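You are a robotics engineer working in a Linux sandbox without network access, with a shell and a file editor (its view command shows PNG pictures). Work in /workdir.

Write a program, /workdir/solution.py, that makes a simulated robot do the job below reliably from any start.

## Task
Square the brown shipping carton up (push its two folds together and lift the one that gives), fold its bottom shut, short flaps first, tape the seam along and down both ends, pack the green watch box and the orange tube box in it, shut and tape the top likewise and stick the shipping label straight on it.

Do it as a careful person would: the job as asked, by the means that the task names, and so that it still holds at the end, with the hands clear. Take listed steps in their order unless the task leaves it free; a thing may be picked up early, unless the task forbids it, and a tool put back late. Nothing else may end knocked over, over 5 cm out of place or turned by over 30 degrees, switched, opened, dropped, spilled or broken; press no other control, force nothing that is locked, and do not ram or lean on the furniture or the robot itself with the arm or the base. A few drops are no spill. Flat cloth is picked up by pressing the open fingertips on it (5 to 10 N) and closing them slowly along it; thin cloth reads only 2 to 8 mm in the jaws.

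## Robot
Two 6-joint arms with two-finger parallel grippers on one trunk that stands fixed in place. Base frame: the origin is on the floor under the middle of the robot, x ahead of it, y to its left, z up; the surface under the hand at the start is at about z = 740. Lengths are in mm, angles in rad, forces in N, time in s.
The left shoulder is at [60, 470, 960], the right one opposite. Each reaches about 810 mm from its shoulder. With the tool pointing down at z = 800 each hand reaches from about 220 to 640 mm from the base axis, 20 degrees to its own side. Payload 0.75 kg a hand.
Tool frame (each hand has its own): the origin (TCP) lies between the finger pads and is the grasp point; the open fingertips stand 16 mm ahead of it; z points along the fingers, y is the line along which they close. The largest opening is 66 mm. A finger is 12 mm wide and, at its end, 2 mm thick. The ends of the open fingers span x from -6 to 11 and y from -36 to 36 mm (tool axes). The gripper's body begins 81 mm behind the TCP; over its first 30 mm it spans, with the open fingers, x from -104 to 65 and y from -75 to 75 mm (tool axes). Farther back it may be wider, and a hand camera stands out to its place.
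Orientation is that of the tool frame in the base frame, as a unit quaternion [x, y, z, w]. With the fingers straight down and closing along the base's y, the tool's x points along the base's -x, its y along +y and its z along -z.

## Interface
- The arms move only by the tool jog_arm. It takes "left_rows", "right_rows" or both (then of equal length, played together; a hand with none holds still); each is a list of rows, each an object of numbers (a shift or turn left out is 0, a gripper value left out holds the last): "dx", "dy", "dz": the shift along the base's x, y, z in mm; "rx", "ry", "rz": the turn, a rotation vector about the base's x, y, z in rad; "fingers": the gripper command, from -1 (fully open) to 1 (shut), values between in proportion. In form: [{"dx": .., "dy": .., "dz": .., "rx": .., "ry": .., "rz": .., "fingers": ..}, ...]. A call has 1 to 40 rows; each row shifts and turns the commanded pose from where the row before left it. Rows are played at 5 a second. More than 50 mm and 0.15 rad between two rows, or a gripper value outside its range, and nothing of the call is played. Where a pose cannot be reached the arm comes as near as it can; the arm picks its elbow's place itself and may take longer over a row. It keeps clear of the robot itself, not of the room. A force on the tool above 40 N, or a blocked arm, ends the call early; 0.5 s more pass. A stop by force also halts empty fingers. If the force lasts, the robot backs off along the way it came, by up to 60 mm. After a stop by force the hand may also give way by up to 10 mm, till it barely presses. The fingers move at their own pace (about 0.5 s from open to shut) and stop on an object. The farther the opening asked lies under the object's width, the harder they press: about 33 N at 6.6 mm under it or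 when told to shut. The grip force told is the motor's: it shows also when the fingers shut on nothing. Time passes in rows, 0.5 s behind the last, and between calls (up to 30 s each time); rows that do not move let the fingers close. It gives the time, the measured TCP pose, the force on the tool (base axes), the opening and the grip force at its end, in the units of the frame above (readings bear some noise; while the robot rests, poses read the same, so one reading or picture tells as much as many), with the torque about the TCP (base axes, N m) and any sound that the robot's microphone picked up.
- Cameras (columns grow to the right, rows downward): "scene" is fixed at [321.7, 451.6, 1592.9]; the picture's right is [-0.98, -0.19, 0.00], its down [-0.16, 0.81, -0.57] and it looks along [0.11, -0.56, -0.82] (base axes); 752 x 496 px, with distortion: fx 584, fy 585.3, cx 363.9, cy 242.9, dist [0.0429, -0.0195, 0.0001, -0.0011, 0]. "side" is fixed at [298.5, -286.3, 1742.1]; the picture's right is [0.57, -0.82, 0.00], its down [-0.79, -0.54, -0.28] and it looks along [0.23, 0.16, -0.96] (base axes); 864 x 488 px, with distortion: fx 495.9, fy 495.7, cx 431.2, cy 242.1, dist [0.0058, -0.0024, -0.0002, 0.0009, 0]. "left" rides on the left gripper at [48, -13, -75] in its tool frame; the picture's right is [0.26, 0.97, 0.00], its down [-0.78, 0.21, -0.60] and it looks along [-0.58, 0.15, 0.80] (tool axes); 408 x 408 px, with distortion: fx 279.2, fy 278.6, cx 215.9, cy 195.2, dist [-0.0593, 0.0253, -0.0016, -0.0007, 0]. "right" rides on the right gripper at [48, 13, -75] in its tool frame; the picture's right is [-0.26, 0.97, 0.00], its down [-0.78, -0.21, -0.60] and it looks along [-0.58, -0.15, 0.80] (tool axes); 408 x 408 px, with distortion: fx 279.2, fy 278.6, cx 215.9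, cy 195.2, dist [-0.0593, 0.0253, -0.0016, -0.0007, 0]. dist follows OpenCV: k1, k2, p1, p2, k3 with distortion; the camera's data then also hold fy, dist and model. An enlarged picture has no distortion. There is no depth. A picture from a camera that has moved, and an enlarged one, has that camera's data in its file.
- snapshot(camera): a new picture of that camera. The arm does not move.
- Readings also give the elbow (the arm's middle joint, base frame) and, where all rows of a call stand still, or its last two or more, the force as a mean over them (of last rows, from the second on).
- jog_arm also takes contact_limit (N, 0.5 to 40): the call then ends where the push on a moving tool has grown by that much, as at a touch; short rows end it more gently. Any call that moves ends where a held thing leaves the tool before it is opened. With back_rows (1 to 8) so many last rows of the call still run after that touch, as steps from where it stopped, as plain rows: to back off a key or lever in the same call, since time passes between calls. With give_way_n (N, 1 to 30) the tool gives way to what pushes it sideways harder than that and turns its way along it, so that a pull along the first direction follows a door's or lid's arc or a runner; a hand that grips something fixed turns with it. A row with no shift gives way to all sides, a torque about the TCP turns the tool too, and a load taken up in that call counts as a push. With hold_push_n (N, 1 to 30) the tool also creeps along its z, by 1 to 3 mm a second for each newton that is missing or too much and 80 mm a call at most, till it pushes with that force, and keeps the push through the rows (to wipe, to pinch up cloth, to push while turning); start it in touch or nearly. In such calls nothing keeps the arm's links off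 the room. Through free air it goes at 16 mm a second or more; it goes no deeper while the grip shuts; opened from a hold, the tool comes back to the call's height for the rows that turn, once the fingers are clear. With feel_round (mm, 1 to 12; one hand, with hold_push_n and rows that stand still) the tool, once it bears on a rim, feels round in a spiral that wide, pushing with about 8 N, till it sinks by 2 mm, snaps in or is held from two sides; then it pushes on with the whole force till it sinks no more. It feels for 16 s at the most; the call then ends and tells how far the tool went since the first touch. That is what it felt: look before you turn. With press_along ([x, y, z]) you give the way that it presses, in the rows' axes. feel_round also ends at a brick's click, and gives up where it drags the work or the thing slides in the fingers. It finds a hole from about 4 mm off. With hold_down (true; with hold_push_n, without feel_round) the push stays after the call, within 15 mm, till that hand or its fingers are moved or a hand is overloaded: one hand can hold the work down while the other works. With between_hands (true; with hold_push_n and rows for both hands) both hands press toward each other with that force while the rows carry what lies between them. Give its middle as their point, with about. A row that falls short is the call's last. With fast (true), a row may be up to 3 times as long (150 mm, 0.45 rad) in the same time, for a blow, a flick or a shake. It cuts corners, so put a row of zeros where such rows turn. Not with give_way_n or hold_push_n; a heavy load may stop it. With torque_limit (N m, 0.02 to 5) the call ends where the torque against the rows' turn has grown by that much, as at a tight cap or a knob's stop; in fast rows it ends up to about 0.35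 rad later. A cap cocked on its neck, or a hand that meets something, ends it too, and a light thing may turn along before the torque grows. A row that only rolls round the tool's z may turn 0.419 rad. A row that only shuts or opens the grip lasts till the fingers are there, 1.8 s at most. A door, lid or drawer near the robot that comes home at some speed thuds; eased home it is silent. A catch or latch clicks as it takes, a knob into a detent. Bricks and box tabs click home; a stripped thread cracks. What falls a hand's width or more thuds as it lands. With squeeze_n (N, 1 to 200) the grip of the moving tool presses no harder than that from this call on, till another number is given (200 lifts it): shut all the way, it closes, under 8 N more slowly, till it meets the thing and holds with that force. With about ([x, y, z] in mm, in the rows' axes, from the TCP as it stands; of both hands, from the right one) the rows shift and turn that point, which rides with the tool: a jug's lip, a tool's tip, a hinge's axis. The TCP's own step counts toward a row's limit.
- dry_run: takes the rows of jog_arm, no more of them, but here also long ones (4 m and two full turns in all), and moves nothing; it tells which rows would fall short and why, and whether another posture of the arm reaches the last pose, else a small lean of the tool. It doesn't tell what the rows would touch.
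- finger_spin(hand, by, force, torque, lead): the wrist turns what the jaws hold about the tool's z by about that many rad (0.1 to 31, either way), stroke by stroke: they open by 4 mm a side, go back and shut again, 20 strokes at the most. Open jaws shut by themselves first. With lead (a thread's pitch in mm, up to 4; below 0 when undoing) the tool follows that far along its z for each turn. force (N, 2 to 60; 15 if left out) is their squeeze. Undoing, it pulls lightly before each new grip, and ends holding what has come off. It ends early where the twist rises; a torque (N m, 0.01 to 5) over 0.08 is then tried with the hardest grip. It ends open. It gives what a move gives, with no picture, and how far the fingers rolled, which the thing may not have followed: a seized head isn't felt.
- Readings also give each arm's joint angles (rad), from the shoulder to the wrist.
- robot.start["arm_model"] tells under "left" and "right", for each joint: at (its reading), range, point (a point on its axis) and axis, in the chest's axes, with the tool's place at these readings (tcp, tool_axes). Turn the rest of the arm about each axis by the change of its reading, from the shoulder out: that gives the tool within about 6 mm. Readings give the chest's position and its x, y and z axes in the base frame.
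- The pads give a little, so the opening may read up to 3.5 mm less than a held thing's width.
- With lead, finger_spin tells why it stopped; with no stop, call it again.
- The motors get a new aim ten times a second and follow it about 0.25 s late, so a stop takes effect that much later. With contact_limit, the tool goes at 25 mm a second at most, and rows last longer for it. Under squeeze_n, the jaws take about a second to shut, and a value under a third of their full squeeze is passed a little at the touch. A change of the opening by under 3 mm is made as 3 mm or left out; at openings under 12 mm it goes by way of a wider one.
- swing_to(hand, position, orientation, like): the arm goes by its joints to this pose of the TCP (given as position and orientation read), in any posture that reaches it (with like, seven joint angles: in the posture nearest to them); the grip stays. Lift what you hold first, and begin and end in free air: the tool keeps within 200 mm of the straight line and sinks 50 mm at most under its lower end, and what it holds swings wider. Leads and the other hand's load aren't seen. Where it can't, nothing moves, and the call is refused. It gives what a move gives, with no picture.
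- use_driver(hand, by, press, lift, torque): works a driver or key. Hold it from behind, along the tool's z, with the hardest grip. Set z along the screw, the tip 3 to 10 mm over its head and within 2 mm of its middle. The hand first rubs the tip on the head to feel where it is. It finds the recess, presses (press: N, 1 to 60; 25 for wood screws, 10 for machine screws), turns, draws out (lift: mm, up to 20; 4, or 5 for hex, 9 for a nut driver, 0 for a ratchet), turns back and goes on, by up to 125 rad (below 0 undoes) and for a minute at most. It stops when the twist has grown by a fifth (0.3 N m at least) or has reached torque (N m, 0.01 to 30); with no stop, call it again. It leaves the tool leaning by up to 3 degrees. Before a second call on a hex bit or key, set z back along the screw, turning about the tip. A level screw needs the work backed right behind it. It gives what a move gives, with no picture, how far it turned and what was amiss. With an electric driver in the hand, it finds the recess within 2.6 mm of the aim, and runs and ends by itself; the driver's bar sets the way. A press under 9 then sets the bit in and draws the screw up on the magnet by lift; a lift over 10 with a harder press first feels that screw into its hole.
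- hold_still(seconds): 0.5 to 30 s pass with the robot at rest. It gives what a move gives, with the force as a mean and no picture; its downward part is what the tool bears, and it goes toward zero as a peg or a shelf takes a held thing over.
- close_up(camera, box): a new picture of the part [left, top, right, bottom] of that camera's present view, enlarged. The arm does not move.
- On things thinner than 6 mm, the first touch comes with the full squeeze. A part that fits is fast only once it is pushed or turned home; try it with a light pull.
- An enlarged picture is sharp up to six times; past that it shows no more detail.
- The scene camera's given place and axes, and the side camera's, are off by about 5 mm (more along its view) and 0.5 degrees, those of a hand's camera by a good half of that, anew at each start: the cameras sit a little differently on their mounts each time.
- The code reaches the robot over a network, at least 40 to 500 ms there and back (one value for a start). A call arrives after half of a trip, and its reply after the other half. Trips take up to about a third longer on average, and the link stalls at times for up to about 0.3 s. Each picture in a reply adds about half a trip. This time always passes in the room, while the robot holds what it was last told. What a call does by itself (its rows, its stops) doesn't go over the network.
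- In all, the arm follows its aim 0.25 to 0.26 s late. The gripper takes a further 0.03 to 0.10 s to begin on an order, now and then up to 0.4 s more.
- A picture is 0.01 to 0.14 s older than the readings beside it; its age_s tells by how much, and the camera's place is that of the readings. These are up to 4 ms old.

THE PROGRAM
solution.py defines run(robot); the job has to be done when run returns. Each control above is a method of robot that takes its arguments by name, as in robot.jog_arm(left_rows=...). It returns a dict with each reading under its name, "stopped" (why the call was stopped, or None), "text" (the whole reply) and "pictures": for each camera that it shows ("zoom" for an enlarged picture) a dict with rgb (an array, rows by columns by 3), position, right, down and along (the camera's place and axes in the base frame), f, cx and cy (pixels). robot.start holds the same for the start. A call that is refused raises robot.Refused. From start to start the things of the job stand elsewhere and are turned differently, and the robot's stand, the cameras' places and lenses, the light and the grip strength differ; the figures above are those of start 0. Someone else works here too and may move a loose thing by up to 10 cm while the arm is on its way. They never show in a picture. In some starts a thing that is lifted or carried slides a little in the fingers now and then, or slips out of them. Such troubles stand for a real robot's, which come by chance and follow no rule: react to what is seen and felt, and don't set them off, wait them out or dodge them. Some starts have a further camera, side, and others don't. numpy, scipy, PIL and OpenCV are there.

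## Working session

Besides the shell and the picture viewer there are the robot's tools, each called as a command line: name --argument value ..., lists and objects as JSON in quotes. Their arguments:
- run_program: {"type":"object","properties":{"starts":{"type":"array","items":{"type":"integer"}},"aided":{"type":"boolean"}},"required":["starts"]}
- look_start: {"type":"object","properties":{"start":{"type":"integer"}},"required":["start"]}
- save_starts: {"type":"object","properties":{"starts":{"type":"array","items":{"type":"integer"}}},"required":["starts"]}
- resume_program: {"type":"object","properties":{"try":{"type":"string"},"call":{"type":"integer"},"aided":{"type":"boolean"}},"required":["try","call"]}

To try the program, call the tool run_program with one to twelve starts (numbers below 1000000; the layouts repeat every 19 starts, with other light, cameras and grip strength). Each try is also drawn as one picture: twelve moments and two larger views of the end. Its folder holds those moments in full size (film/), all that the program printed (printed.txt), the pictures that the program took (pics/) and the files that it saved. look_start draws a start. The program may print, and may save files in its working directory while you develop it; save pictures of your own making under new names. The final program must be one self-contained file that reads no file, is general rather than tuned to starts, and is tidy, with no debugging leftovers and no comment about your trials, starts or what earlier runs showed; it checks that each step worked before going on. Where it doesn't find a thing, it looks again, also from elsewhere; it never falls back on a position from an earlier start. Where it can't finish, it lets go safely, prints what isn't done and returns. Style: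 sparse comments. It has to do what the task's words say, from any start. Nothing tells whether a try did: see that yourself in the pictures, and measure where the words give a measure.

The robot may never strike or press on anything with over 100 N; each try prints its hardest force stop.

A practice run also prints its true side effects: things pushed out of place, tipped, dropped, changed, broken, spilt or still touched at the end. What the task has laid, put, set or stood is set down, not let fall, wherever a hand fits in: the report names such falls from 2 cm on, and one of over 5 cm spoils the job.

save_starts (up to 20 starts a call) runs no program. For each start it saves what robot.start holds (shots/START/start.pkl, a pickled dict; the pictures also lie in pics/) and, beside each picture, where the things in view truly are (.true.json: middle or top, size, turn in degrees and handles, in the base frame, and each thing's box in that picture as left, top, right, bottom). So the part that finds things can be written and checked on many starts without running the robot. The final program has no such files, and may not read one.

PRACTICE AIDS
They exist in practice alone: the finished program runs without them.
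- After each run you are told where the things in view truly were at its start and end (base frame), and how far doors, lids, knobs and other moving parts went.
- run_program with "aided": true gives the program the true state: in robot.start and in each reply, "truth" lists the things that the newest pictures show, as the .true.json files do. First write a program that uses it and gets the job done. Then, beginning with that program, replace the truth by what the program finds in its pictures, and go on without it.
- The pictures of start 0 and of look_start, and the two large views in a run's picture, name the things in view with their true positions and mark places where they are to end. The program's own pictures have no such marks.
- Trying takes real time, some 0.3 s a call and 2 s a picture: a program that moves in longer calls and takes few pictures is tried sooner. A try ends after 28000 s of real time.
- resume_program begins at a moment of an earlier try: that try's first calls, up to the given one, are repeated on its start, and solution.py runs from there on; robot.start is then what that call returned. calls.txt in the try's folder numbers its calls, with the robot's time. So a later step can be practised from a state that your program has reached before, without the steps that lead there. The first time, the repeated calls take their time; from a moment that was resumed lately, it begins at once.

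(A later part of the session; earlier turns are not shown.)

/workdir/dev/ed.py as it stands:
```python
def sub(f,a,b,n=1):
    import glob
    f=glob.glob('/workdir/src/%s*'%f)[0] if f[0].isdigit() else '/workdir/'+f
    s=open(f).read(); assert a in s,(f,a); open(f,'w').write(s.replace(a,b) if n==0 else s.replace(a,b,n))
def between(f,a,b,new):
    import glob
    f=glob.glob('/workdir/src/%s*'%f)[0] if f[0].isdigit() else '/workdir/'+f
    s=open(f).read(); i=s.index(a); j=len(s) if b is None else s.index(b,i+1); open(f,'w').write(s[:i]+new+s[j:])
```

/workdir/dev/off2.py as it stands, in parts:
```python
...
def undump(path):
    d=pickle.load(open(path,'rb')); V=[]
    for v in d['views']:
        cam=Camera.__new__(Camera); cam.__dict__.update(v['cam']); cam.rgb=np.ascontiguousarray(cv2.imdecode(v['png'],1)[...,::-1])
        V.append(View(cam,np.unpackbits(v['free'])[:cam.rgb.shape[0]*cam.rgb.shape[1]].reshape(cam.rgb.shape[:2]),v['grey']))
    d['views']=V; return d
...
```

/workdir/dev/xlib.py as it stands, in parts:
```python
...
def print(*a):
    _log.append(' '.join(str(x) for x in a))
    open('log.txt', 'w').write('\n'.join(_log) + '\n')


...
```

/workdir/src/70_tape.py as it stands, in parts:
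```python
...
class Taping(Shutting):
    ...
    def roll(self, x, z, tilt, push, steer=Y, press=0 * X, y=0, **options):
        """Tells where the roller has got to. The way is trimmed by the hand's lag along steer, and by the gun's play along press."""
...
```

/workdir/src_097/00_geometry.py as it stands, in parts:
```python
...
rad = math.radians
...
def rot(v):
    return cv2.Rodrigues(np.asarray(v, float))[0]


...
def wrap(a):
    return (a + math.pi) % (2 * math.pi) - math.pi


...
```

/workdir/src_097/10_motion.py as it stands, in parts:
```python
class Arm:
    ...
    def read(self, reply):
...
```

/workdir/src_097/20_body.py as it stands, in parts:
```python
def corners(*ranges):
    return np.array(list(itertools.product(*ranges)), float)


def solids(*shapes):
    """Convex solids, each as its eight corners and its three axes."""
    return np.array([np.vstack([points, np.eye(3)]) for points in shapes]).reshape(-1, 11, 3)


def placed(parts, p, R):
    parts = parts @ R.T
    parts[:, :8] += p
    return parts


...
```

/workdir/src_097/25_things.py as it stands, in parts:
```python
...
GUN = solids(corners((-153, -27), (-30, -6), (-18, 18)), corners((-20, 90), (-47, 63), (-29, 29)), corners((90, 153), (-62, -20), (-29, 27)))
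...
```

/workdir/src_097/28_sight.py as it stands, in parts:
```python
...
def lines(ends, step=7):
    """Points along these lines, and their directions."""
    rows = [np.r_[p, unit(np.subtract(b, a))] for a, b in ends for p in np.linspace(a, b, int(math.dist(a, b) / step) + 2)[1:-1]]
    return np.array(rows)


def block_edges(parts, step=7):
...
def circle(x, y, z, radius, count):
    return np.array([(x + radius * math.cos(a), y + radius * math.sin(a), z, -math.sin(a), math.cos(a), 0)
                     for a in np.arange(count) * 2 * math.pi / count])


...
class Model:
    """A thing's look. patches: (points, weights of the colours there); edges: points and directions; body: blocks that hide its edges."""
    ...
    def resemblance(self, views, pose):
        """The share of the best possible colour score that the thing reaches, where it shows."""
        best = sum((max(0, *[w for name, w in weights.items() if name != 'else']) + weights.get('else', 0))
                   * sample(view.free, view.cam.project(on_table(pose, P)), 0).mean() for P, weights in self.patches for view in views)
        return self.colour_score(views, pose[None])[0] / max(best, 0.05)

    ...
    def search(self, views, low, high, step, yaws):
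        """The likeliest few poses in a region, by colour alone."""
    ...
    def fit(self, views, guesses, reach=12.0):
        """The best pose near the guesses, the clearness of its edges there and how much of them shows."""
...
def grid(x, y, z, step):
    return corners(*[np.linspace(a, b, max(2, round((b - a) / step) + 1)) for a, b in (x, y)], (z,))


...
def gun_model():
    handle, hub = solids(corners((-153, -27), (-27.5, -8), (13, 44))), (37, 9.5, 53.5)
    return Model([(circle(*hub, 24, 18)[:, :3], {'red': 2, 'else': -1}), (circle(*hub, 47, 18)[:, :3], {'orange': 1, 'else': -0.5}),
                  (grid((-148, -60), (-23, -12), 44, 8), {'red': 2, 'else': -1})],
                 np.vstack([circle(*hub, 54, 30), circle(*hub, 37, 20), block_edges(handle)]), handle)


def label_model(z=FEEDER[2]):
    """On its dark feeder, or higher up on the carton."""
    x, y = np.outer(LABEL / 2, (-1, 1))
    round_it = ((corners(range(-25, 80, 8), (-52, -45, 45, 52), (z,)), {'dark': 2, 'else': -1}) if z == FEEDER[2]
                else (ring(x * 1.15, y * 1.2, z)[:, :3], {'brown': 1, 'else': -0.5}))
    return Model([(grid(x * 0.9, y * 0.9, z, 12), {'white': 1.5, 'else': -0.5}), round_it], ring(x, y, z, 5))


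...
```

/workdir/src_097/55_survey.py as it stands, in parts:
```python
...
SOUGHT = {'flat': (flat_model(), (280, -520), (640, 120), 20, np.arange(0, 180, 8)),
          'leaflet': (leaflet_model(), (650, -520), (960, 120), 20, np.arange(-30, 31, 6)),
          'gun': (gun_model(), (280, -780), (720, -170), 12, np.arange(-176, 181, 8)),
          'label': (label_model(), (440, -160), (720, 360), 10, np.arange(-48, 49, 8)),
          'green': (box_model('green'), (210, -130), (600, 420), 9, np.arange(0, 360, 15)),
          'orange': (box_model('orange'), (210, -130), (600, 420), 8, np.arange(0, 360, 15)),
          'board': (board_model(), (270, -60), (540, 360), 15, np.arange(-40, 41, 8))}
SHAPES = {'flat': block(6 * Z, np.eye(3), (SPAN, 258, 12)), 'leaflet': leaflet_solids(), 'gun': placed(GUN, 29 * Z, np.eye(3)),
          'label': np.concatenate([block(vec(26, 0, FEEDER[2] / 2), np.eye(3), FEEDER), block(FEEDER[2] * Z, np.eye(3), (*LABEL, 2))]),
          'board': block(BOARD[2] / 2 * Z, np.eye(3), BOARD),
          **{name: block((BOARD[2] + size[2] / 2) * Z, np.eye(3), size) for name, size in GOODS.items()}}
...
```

View /workdir/v/a.png

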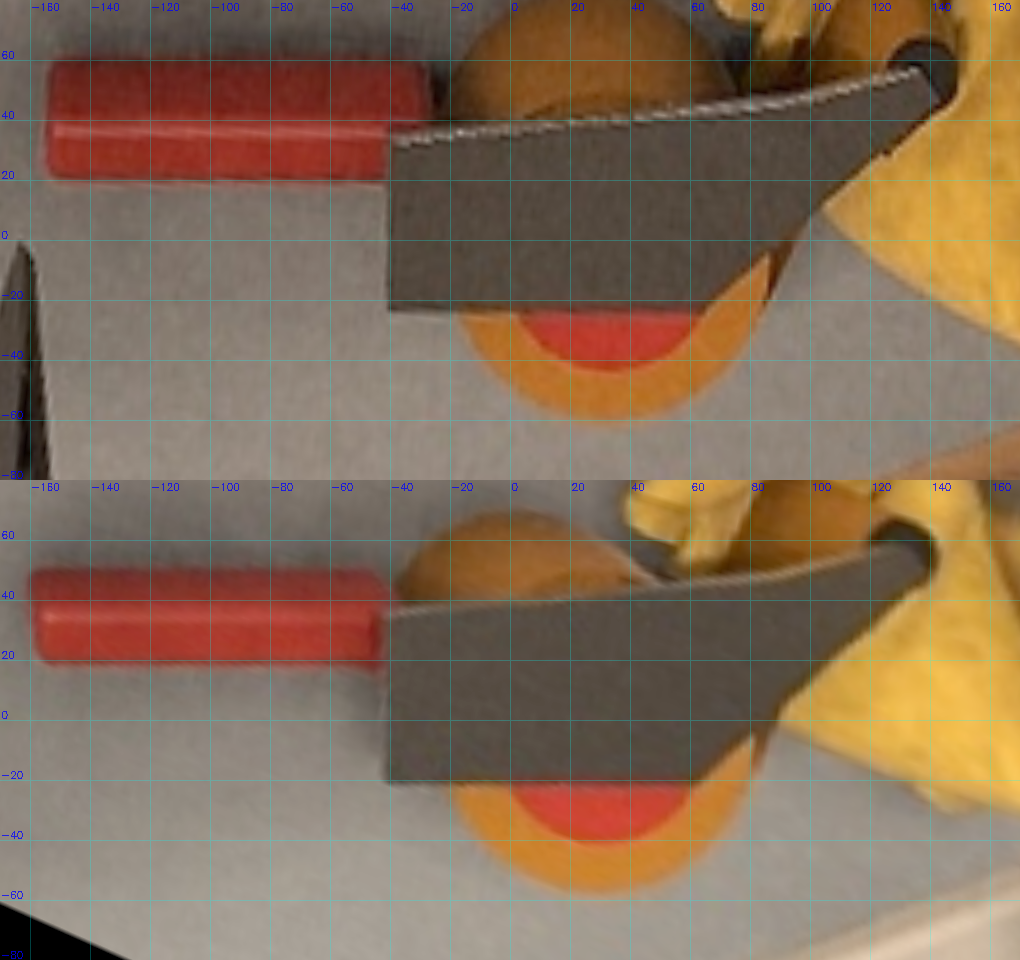

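```bash
cd /workdir && python3 - <<'E'
exec(open('dev/ed.py').read())
sub('28','def label_model(','''def upturned_model():
    """The gun on its other side, where a plate covers most of the roll."""
    handle, hub = solids(corners((-153, -27), (8, 27.5), (7, 38))), (35, -8, 53)
    plate = [(x, y, 56) for x, y in ((63, -23), (-41, -23), (-41, 33), (97, 47))]
    return Model([(circle(*hub, 29, 36)[23:32, :3], {'red': 1, 'else': -0.5}), (circle(*hub, 46, 36)[22:33, :3], {'orange': 1, 'else': -0.5}),
                  (grid((-20, 70), (-12, 24), 56, 12), {'red': -1.5, 'orange': -1.5, 'else': 0.5}),
                  (grid((-148, -60), (12, 23), 38, 8), {'red': 2, 'else': -1})],
                 np.vstack([circle(*hub, 54, 48)[27:46], lines(zip(plate, plate[1:])), block_edges(handle)]), handle)


def label_model(''')
sub('55',"""          'gun': (gun_model(), (280, -780), (720, -170), 12, np.arange(-176, 181, 8)),
""","""          'gun': (gun_model(), (260, -840), (720, -170), 12, np.arange(-176, 181, 8)),
          'upturned gun': (upturned_model(), (260, -840), (720, -170), 12, np.arange(-176, 181, 8)),
""")
sub('55',"""'gun': placed(GUN, 29 * Z, np.eye(3)),
""","""'gun': placed(GUN, 29 * Z, np.eye(3)),
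          'upturned gun': placed(GUN, 29 * Z, rot(math.pi * X)),
""")
E
grep -h "match gun" runs/0[7-9]*/log.txt | python3 -c "
import sys,re,numpy as np
good=[];bad=[]
for l in sys.stdin:
    m=re.search(r'clear (\S+) shown (\S+) like (\S+) err \[([^\]]*)\] (\S+)',l)
    if not m: continue
    c,s,k=map(float,m.groups()[:3]); e=np.hypot(*map(float,m[4].split()))
    if s>0.4 and c>0.38: (good if e<15 else bad).append((k,c,s,round(e)))
print(len(good),sorted(good)[:14]); print(sorted(bad))"
cat > /tmp/t.py <<'E'
exec(open('dev/off2.py').read())
import time
def test(f):
    d=undump(f); t=d['TR'].get('red tape gun'); out=[]
    for n in ('gun','upturned gun'):
        m,lo,hi,st,ya=SOUGHT[n]
        pose,clear,shown=m.fit(d['views'],m.search(d['views'],lo,hi,st,np.radians(ya)),1.5*st)
        out.append('%s err %s %.0f c %.2f s %.1f l %.2f'%(n[:3],np.round(pose[:2]-t['centre'][:2]),np.degrees(wrap(pose[2]-rad(t['yaw']))),clear,shown,m.resemblance(d['views'],pose)))
    print(f[5:],t['tilt'],*out,sep=' | ')
for f in sorted(glob.glob('runs/098_start122/d*_gun.pkl'))[5:17]+[sorted(glob.glob('runs/098_start%d/d*_gun.pkl'%s))[1] for s in (111,114,117,120,121,123)]: test(f)
E
python3 /tmp/t.py
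```

```text
705 [(0.25, 0.6, 2.0, 2), (0.44, 0.6, 2.5, 3), (0.44, 0.63, 1.9, 1), (0.45, 0.6, 2.0, 4), (0.49, 0.61, 3.0, 1), (0.53, 0.64, 2.5, 1), (0.54, 0.59, 3.0, 1), (0.58, 0.58, 3.0, 1), (0.58, 0.6, 3.4, 1), (0.59, 0.62, 3.0, 0), (0.62, 0.61, 3.1, 1), (0.63, 0.64, 3.2, 2), (0.64, 0.64, 3.1, 3), (0.66, 0.59, 3.0, 1)]
[(0.19, 0.39, 1.5, 183), (0.6, 0.47, 1.5, 34), (0.98, 0.48, 1.4, 33), (0.99, 0.41, 1.3, 36), (1.0, 0.44, 1.4, 37), (1.0, 0.46, 1.4, 36), (1.0, 0.47, 1.4, 36)]
098_start122/d084_gun.pkl | 0 | gun err [-3.  2.] 0 c 0.60 s 2.7 l 0.76 | upt err [-181.   -7.] 180 c 0.42 s 1.9 l 0.49
098_start122/d085_gun.pkl | 0 | gun err [-4.  8.] -8 c 0.41 s 1.9 l 0.75 | upt err [-46. -98.] -85 c 0.03 s 1.7 l 0.49
098_start122/d087_gun.pkl | 176 | gun err [-204.   72.] 178 c 0.21 s 1.6 l 0.26 | upt err [-3.  1.] -2 c 0.60 s 2.0 l 1.00
098_start122/d088_gun.pkl | 176 | gun err [-204.   72.] 178 c 0.21 s 1.6 l 0.26 | upt err [-3.  1.] -2 c 0.60 s 2.0 l 1.00
098_start122/d089_gun.pkl | 176 | gun err [-6. -5.] -27 c 0.21 s 1.8 l -0.03 | upt err [-3.  0.] -2 c 0.59 s 1.9 l 1.00
098_start122/d090_gun.pkl | 176 | gun err [-6. -5.] -27 c 0.21 s 1.8 l -0.03 | upt err [-3.  0.] -2 c 0.59 s 1.9 l 1.00
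098_start122/d091_gun.pkl | 176 | gun err [-84. 617.] 28 c 0.27 s 0.5 l -1.21 | upt err [-3. -0.] -2 c 0.58 s 1.6 l 1.00
098_start122/d092_gun.pkl | 176 | gun err [-84. 617.] 28 c 0.27 s 0.5 l -1.21 | upt err [-3. -0.] -2 c 0.58 s 1.6 l 1.00
098_start122/d093_gun.pkl | 176 | gun err [-183.   65.] 177 c 0.28 s 1.6 l 0.12 | upt err [-2.  1.] -1 c 0.60 s 1.9 l 1.00
098_start122/d094_gun.pkl | 176 | gun err [-183.   65.] 177 c 0.28 s 1.6 l 0.12 | upt err [-2.  1.] -1 c 0.60 s 1.9 l 1.00
098_start122/d096_gun.pkl | 176 | gun err [-183.   47.] -171 c 0.15 s 1.6 l 0.30 | upt err [-3.  1.] -1 c 0.59 s 2.0 l 1.00
098_start122/d097_gun.pkl | 176 | gun err [-183.   47.] -171 c 0.15 s 1.6 l 0.30 | upt err [-3.  1.] -1 c 0.59 s 2.0 l 1.00
098_start111/d031_gun.pkl | 0 | gun err [-2.  0.] 0 c 0.64 s 2.0 l 0.86 | upt err [-180.  -23.] -180 c 0.37 s 1.5 l 0.30
098_start114/d031_gun.pkl | 0 | gun err [-2. -1.] -0 c 0.61 s 3.3 l 0.99 | upt err [-4.  7.] 20 c 0.24 s 3.2 l 0.26
098_start117/d036_gun.pkl | 0 | gun err [1. 0.] 1 c 0.64 s 2.4 l 1.00 | upt err [-1.  4.] 22 c 0.23 s 2.3 l 0.23
098_start120/d029_gun.pkl | 0 | gun err [ 2. -0.] 1 c 0.64 s 2.1 l 0.99 | upt err [-189.  -37.] 180 c 0.25 s 1.7 l 0.83
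098_start121/d031_gun.pkl | 0 | gun err [4. 1.] 1 c 0.65 s 2.1 l 1.01 | upt err [1. 4.] 18 c 0.26 s 2.2 l 0.37
098_start123/d032_gun.pkl | 0 | gun err [4. 1.] 2 c 0.63 s 2.7 l 0.98 | upt err [-0.  5.] 23 c 0.22 s 2.8 l 0.32
```

```bash
cd /workdir; ls; wc -l src/*; cat src/70_tape.py
```

```text
__pycache__
clean_096.py
dev
pics
runs
shots
solution.py
src
src_074
src_081
src_086
src_095
src_096
src_097
start0
v
   123 src/00_geometry.py
   324 src/10_motion.py
   136 src/20_body.py
    75 src/25_things.py
   284 src/28_sight.py
   152 src/30_flat.py
   110 src/50_hands.py
   200 src/55_survey.py
   340 src/60_square.py
   161 src/65_shut.py
   282 src/70_tape.py
   258 src/75_pack.py
   104 src/80_label.py
    66 src/85_job.py
    13 src/90_run.py
  2628 total


GUN_GRIP, GUN_HOLD = vec(-47, -18, -8), rot_z(rad(-5)) @ fork(X, 49)  # the handle's end bears sideways on the camera's housing
END, TOP, LEG, LAST = LONG / 2 + CARD + 8, CARD + 8, -52, -97  # the way of the roller's axis round the carton
UPRIGHT, LOW = 72, 24  # the gun's tilt


def gun_pose(roller, G):
    return roller + G @ (GUN_GRIP - ROLLER), G @ GUN_HOLD


def handle_course(cam):
    """The direction of the gun's handle, from its two outlines right before this camera, or None. All in the gun's frame as it was gripped."""
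    L = np.log(cv2.GaussianBlur(cam.rgb.astype(np.float32), (0, 0), 1) + 12)
    tones = np.dstack([L[..., 0] - L[..., 2], 2 * L[..., 1] - L[..., 0] - L[..., 2], L.mean(2)])
    gx, gy = (cv2.Sobel(tones, -1, *d, scale=1 / 8) for d in ((1, 0), (0, 1)))
    tensor, red, planes = [(a * b).sum(2) for a, b in ((gx, gx), (gx, gy), (gy, gy))], ramp(tones[..., 1], 0, -0.3), []
    for edge, slopes, side in ((vec(-40, -18, 18), (-35, 60), 1), (vec(-66, -8, -18), (-80, -35), -1)):
        tried = corners(range(-45, 46), np.radians(np.arange(*slopes, 0.7)))
        for _ in range(2):
            c, s = np.cos(tried[:, 1:]), np.sin(tried[:, 1:])
            out = side * np.stack([s, c], 2)
            P = cam.project(edge) + out * tried[:, :1, None] + np.stack([-c, s], 2) * np.linspace(0, 140, 29)[:, None]
            xx, xy, yy = (sample(image, P) for image in tensor)
            strength = np.sqrt(np.maximum(0, 7 * (xx * s * s + 2 * xy * s * c + yy * c * c) - 6 * (xx + yy)))
            score = (strength / (strength + 0.05) + 0.25 * sample(red, P - 30 * out, 0) - 0.5 * sample(red, P + 6 * out, 0)).mean(1)
            tried = tried[score.argmax()] + corners(np.linspace(-1, 1, 9), np.linspace(-0.012, 0.012, 9))
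        if score.max() < 0.6:
            return None
        planes.append(np.cross(*cam.rays(P[score.argmax(), [0, -1]])))
    course = np.cross(*planes)
    return course / course[0]


class Taping(Shutting):
    gun_home, gun_out, sealed, swivel = None, False, False, 0.0

    def rolling(self, x, z, tilt, y=0):
        """The hand's pose with the middle of the roller at this point of the carton."""
        return gun_pose(self.carton.at(x, y, z), self.carton.R @ rot_y(rad(tilt)) @ rot(X * math.pi / 2))

    def gauge(self):
        """The gun swivels in the fingers. This finds how far that has taken the roller to the left."""
        cam = self.rig.look('right')
        p, R = self.right.place(cam.q)
        G = R @ GUN_HOLD.T
        course = handle_course(cam.at((cam.pos - p) @ G + GUN_GRIP, G.T @ cam.R))
        if course is not None and norm(course[1:]) < 0.22:
            self.swivel = course[2] * (GUN_GRIP - ROLLER)[0]

    def over_gun(self, pose, heights, aside=0):
        """Postures above the gun's handle. The wrist is nearly straight there, so it keeps its bend."""
        right = self.right
        p, R = gun_pose(on_table(pose, ROLLER + vec(0, aside, 29)), rot_z(pose[2]))
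        grip = p, rot_z(-aside / 100) @ R
        q, room = max((right.solve(*grip, vec(0, 0.3, 2, 0.5 * s, 0.5 * s, 0)) for s in (-1, 1)), key=lambda t: min(t[1], 0.1))
        if room < 0:
            raise Trouble('the tape gun is out of reach')
        return [right.reaching(q, grip[0] + up * Z) for up in heights]

    def to_gun(self, pose):
        """The way down to the gun's handle, if it is free."""
        with contextlib.suppress(Trouble):
            way = self.over_gun(pose, (130, 105, 80, 60, 45, 34, 24, 15, 7, 0), 4)
            if not self.gun_out or abs(pose[2]) < 0.8 and clearance(self.right, way, self.around(self.right, ('gun', 'table')), 66).min() > 8:
                return way
        return None

    def slide_gun(self, pose):
        """Takes a gun that lies awkwardly from above and slides it towards its place."""
        rig, right, ts = self.rig, self.right, np.linspace(0, 1, 9)
        right.tip, things = np.zeros(3), self.around(right, ('gun', 'table'))
        paths = [pose + np.outer(ts, (x - pose[0], y - pose[1], wrap(-pose[2]))) + np.outer(np.sin(math.pi * ts), bulge)
                 for x, y in ((520, -440), (460, -440), (520, -520)) for bulge in corners((0, -70, 70), (0, -70), (0, -0.7, 0.7))]
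        paths.sort(key=lambda path: -sum(min(15, gaps(placed(SHAPES['gun'], on_table(p, 0 * Z), rot_z(p[2])), things).min()) for p in path))

        def slide(k, x, pitch, flip):
            way = [(on_table(p, vec(x, GUN_GRIP[1], 28)), fork(rot_z(p[2])[:, 0], pitch, flip)) for p in paths[k]]
            return [(way[0][0] + 80 * Z, way[0][1])] + way

        options = [(k, x, pitch, flip) for k in range(0, 12, 2) for x in (-52, -100) for pitch in (85, 105, 65, 125) for flip in (1, -1)]
        option, way, q = self.choose(right, slide, options, things, opening=55, enough=12)
        self.travel(right, q, -0.7)
        rig.settle(right)
        rig.move({right: way[1:2]}, step=10)
        rig.go(right, grip=SHUT, rest=6, squeeze_n=12)
        rig.go(right, grip=SHUT, rest=3, squeeze_n=200)
        if 17 < right.opening < 27:
            rig.move({right: [(p + 4 * Z, R) for p, R in way[2:]]}, step=15, turn=0.08)
            self.lay('gun', paths[option[0]][-1])
        rig.go(right, grip=-0.7, rest=4)
        self.leave(right, 90 * Z)
        self.find('gun', right, 1, 380)

    def take_gun(self):
        rig, right = self.rig, self.right
        pose = self.find('gun', right, 1, 380)
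        if not self.gun_out and (self.gun_home is None or norm((pose - self.gun_home)[:2]) > 30):
            self.gun_home = pose
        if self.to_gun(pose) is None:
            self.slide_gun(pose)
        way = self.to_gun(self.poses['gun'])
        if way is None:
            raise Trouble('the tape gun is out of reach')
        self.travel(right, way[0], OPEN)
        self.still_there('gun', 17, 0.35)
        for part in (way[1:5], way[5:8]):
            rig.play({right: part})
            rig.settle(right)
        rig.play({right: way[8:]})
        rig.go(right, grip=SHUT, rest=6, squeeze_n=12)
        if rig.go(right, grip=SHUT, rest=3, squeeze_n=200):
            rig.go(right, grip=SHUT, rest=4)
        if not 17 < right.opening < 27:
            raise Trouble('the tape gun was missed')
        right.take(placed(GUN, -GUN_HOLD.T @ GUN_GRIP, GUN_HOLD.T))
        right.weight = 4.0, GUN_HOLD.T @ (vec(10, 0, 0) - GUN_GRIP)
        right.tip = GUN_HOLD.T @ (ROLLER - GUN_GRIP)
        del self.things['gun']
        self.gun_out = True
        rig.play({right: way[::-1]})
        self.note('gun')

    def roll(self, x, z, tilt, push, steer=Y, press=0 * X, y=0, **options):
        """Tells where the roller has got to. The way is trimmed by the hand's lag along steer, and by the gun's play along press."""
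        right, box = self.right, self.carton
        for _ in range(3):
            give, aim = self.give, vec(x, y - self.swivel, z)
            p, R = self.rolling(x, z, tilt, aim[1])
            if self.rig.move({right: [(p + box.R @ (self.trim * steer + give * press), R)]},
                             loads={right: box.R @ vec(push[0], 0, push[1])}, step=6, turn=0.05, **options):
                raise Trouble('the tape gun was held up')
            at = (right.point - box.p) @ box.R
            self.trim = np.clip(self.trim + 0.7 * (aim - at), -25, 25) * steer
            self.give = np.clip((at - aim) @ press + 3, 0, 30)
            self.gauge()
            self.note('%d %d %d' % (x, z, tilt))
            if self.give < give + 4 or x == LAST:
                break
        return at

    def begin_tape(self):
        """Up the far wall and round its edge. The tape is heard to come off the roll where it takes, and to snap where it is lost."""
        rig, left, right, box = self.rig, self.left, self.right, self.carton
        roll = functools.partial(self.roll, y=5)  # the left flap stands a little proud, and the roller must get onto it
        self.trim, self.give, self.swivel = np.zeros(3), 0, 0.0
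        self.travel(right, right.solve(*self.rolling(END + 28, LEG - 10, 74, 2), vec(0.8, 0.3, 1.5, 1, 1, 1.5))[0])
        rig.settle(right)
        rig.move({left: [(None, None)]}, loads={left: box.R @ vec(4, 0, -23)})
        self.gauge()
        self.note('ready')
        roll(END, LEG, 80, (-4.5, 0), Y + Z, -X, rest=3)
        rig.sounds.clear()
        for z, tilt in ((-36, 78), (-20, 75)):
            roll(END, z, tilt, (-4.5, 0), Y + Z, -X)
        if rig.sounds[-1:] != ['rip']:
            self.leave(right, (20 + self.give) * box.R[:, 0], 35 * box.R[:, 0] + 100 * Z)
            return False
        rig.sounds.clear()
        wall = roll(END, -5, UPRIGHT, (-4.5, 0), Y + Z, -X)[0] + 2
        self.trim -= 10 * Y  # as the wall's push ends, the arm springs to the left
        roll(wall + 2, 6, UPRIGHT, (-6, 0), Y + Z)
        self.trim -= 3 * Y
        at, up = roll(wall + 1, TOP + 5, UPRIGHT, (-5, 0), Y + Z), 5
        while at[0] > wall - 17 and up < 28:
            at, up = roll(wall - 8, TOP + up, UPRIGHT, (-3, 0), Y + 0.7 * Z), up + 4
        unbroken = 'snap' not in rig.sounds
        rig.sounds.clear()
        roll(wall - 10, TOP, UPRIGHT, (-3, -8))
        self.trim += 5 * Y
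        if roll(70, TOP, UPRIGHT, (-2, -7), Y, -Z)[0] < 80 and unbroken and set(rig.sounds) == {'rip'}:
            return True
        self.leave(right, (25 + self.give) * Z + 15 * box.R[:, 0], 100 * Z + 30 * box.R[:, 0])
        return False

    def along_seam(self):
        """The gun stays upright for as long as the arm allows, since that pries least at the fingers."""
        rig, left, box, roll = self.rig, self.left, self.carton, self.roll
        way = [(None, None), (left.goal[0] + 18 * Z, None)] + [self.pressing(*ASIDE, up, 35, *self.holding) for up in (18, 0, 0)]
        rig.move({left: way}, loads={left: [0 * Z] * 4 + [box.R @ vec(-2, 0, -20)]}, step=8, rest=2)
        self.note('aside')
        rig.sounds.clear()
        turn = next((x for x in np.arange(-END - 16, -30, 4) if norm((box.at(x, 0, 0) - self.right.shoulder)[:2]) > 368), -30)
        for x in np.linspace(70, max(turn, LAST), 6)[1:]:
            roll(x, TOP, UPRIGHT, (-2, -6), Y, -Z)
        if 'snap' not in rig.sounds:
            self.lower_gun(turn)
            for x in np.linspace(turn, LAST, 3) if turn > LAST + 8 else ():
                roll(x, TOP, LOW, (-2, -6), Y, -Z)
        if 'snap' not in rig.sounds and rig.sounds.count('rip') > 3:
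            return True
        self.leave(self.right, (25 + self.give) * Z, 80 * Z + 20 * box.R[:, 0])
        return False

    def lower_gun(self, x):
        """Turns the gun from upright to low about the hovering roller. The wrist passes through straight, and near the shoulder."""
        rig, right, z = self.rig, self.right, TOP + 20
        spot = self.carton.at(x, 0, z)
        rig.move({right: [(right.goal[0] + (spot[2] - right.point[2]) * Z, None), self.rolling(x, z, UPRIGHT)]}, loads={right: 0 * Z}, step=8)
        q0 = right.goal_q
        q1 = right.solve(*self.rolling(x, z, LOW), q0 * (1, 1, 1, 1, -1, 1))[0]

        def bent(angle):
            return right.reaching(q0 + (q1 - q0) * (q0[4] - angle) / (q0[4] - q1[4]), spot, right.tip)

        if (rig.play({right: [bent(a) for a in np.linspace(q0[4], 0.16, 12)]}) or rig.swing(right, bent(-0.16))
                or rig.play({right: [bent(a) for a in np.linspace(-0.16, q1[4], 14)]})):
            raise Trouble('the tape gun was held up')
        rig.settle(right)
        self.trim, self.give = np.zeros(3), 0
        self.gauge()
        self.note('after')

    def down_near_wall(self):
        """Pressed on this wall, the gun swivels to the right in the fingers, so it is aimed to the left."""
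        rig, right, box = self.rig, self.right, self.carton
        roll = functools.partial(self.roll, tilt=LOW)
        for z in (TOP + 16, -4):
            roll(-END - 16, z, push=(0, 0), steer=Y + Z, y=6)
        self.give = 0
        roll(-END, -4, push=(7.5, -1), press=X, y=6)
        joined = 'snap' not in rig.sounds
        rig.sounds.clear()
        for z in (-19, -34, LEG + 4):
            roll(-END, z, push=(7.5, -1), press=X, y=4)
        self.note('near leg')
        laid = rig.sounds[:1] == ['rip']
        self.leave(right, -(25 + self.give) * box.R[:, 0] - 4 * Z, -(30 + self.give) * box.R[:, 0] + 100 * Z)
        self.note('taped')
        return joined and laid

    def put_gun_back(self):
        rig, right = self.rig, self.right
        way = self.over_gun(self.gun_home, (130, 110, 90, 70, 52, 37, 25, 20, 15, 10, 5, 0))
        self.travel(right, way[0])
        rig.play({right: way[1:7]})
        rig.settle(right, within=3)
        right.let_go()
        rig.play({right: way[7:] + way[-1:] * 2}, contact_limit=20)
        self.note('gun down')
        rig.play({right: [right.goal_q] * 8}, {right: 1 - vec(15, 18, 21, 24, 28, 45, 66, 66) / 33})
        rig.go(right, grip=OPEN, rest=1)
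        self.note('gun free')
        rig.play({right: [q for q in way[::-1] if right.place(q)[0][2] > right.pose[0][2]]})
        self.lay('gun', self.gun_home)
        self.gun_out = False

    def stow_gun(self):
        if self.gun_out:
            self.take_gun()
            self.put_gun_back()

    def run_tape(self):
        left, right = self.left, self.right
        self.stow_gun()
        self.bring_carton(self.place, 25 if self.carton.p[0] < 415 else 8)  # farther out, the shoulder can hardly lift the gun
        if self.carton.lower[LEFT] < 45 and self.carton.upper[LEFT] < 12:
            self.crease(55, {right: LEFT})
            self.see_carton(right)
        self.fold_long_flaps()
        self.hold_seam()
        for _ in range(3):
            self.take_gun()
            begun = self.begin_tape()
            self.sealed = begun and self.along_seam() and self.down_near_wall()
            self.taped(self.sealed)
            self.put_gun_back()
            if begun:
                break
        self.release_seam()
        self.park(left)
        self.see_carton(right)

    def tape_shut(self):
        if not self.sealed:
            self.run_tape()
        sealed, self.sealed = self.sealed, False
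        if not sealed or self.carton.upper.min() < 80:
            raise Trouble('the tape does not run all along the seam')

    def taped(self, *what):
        pass
```

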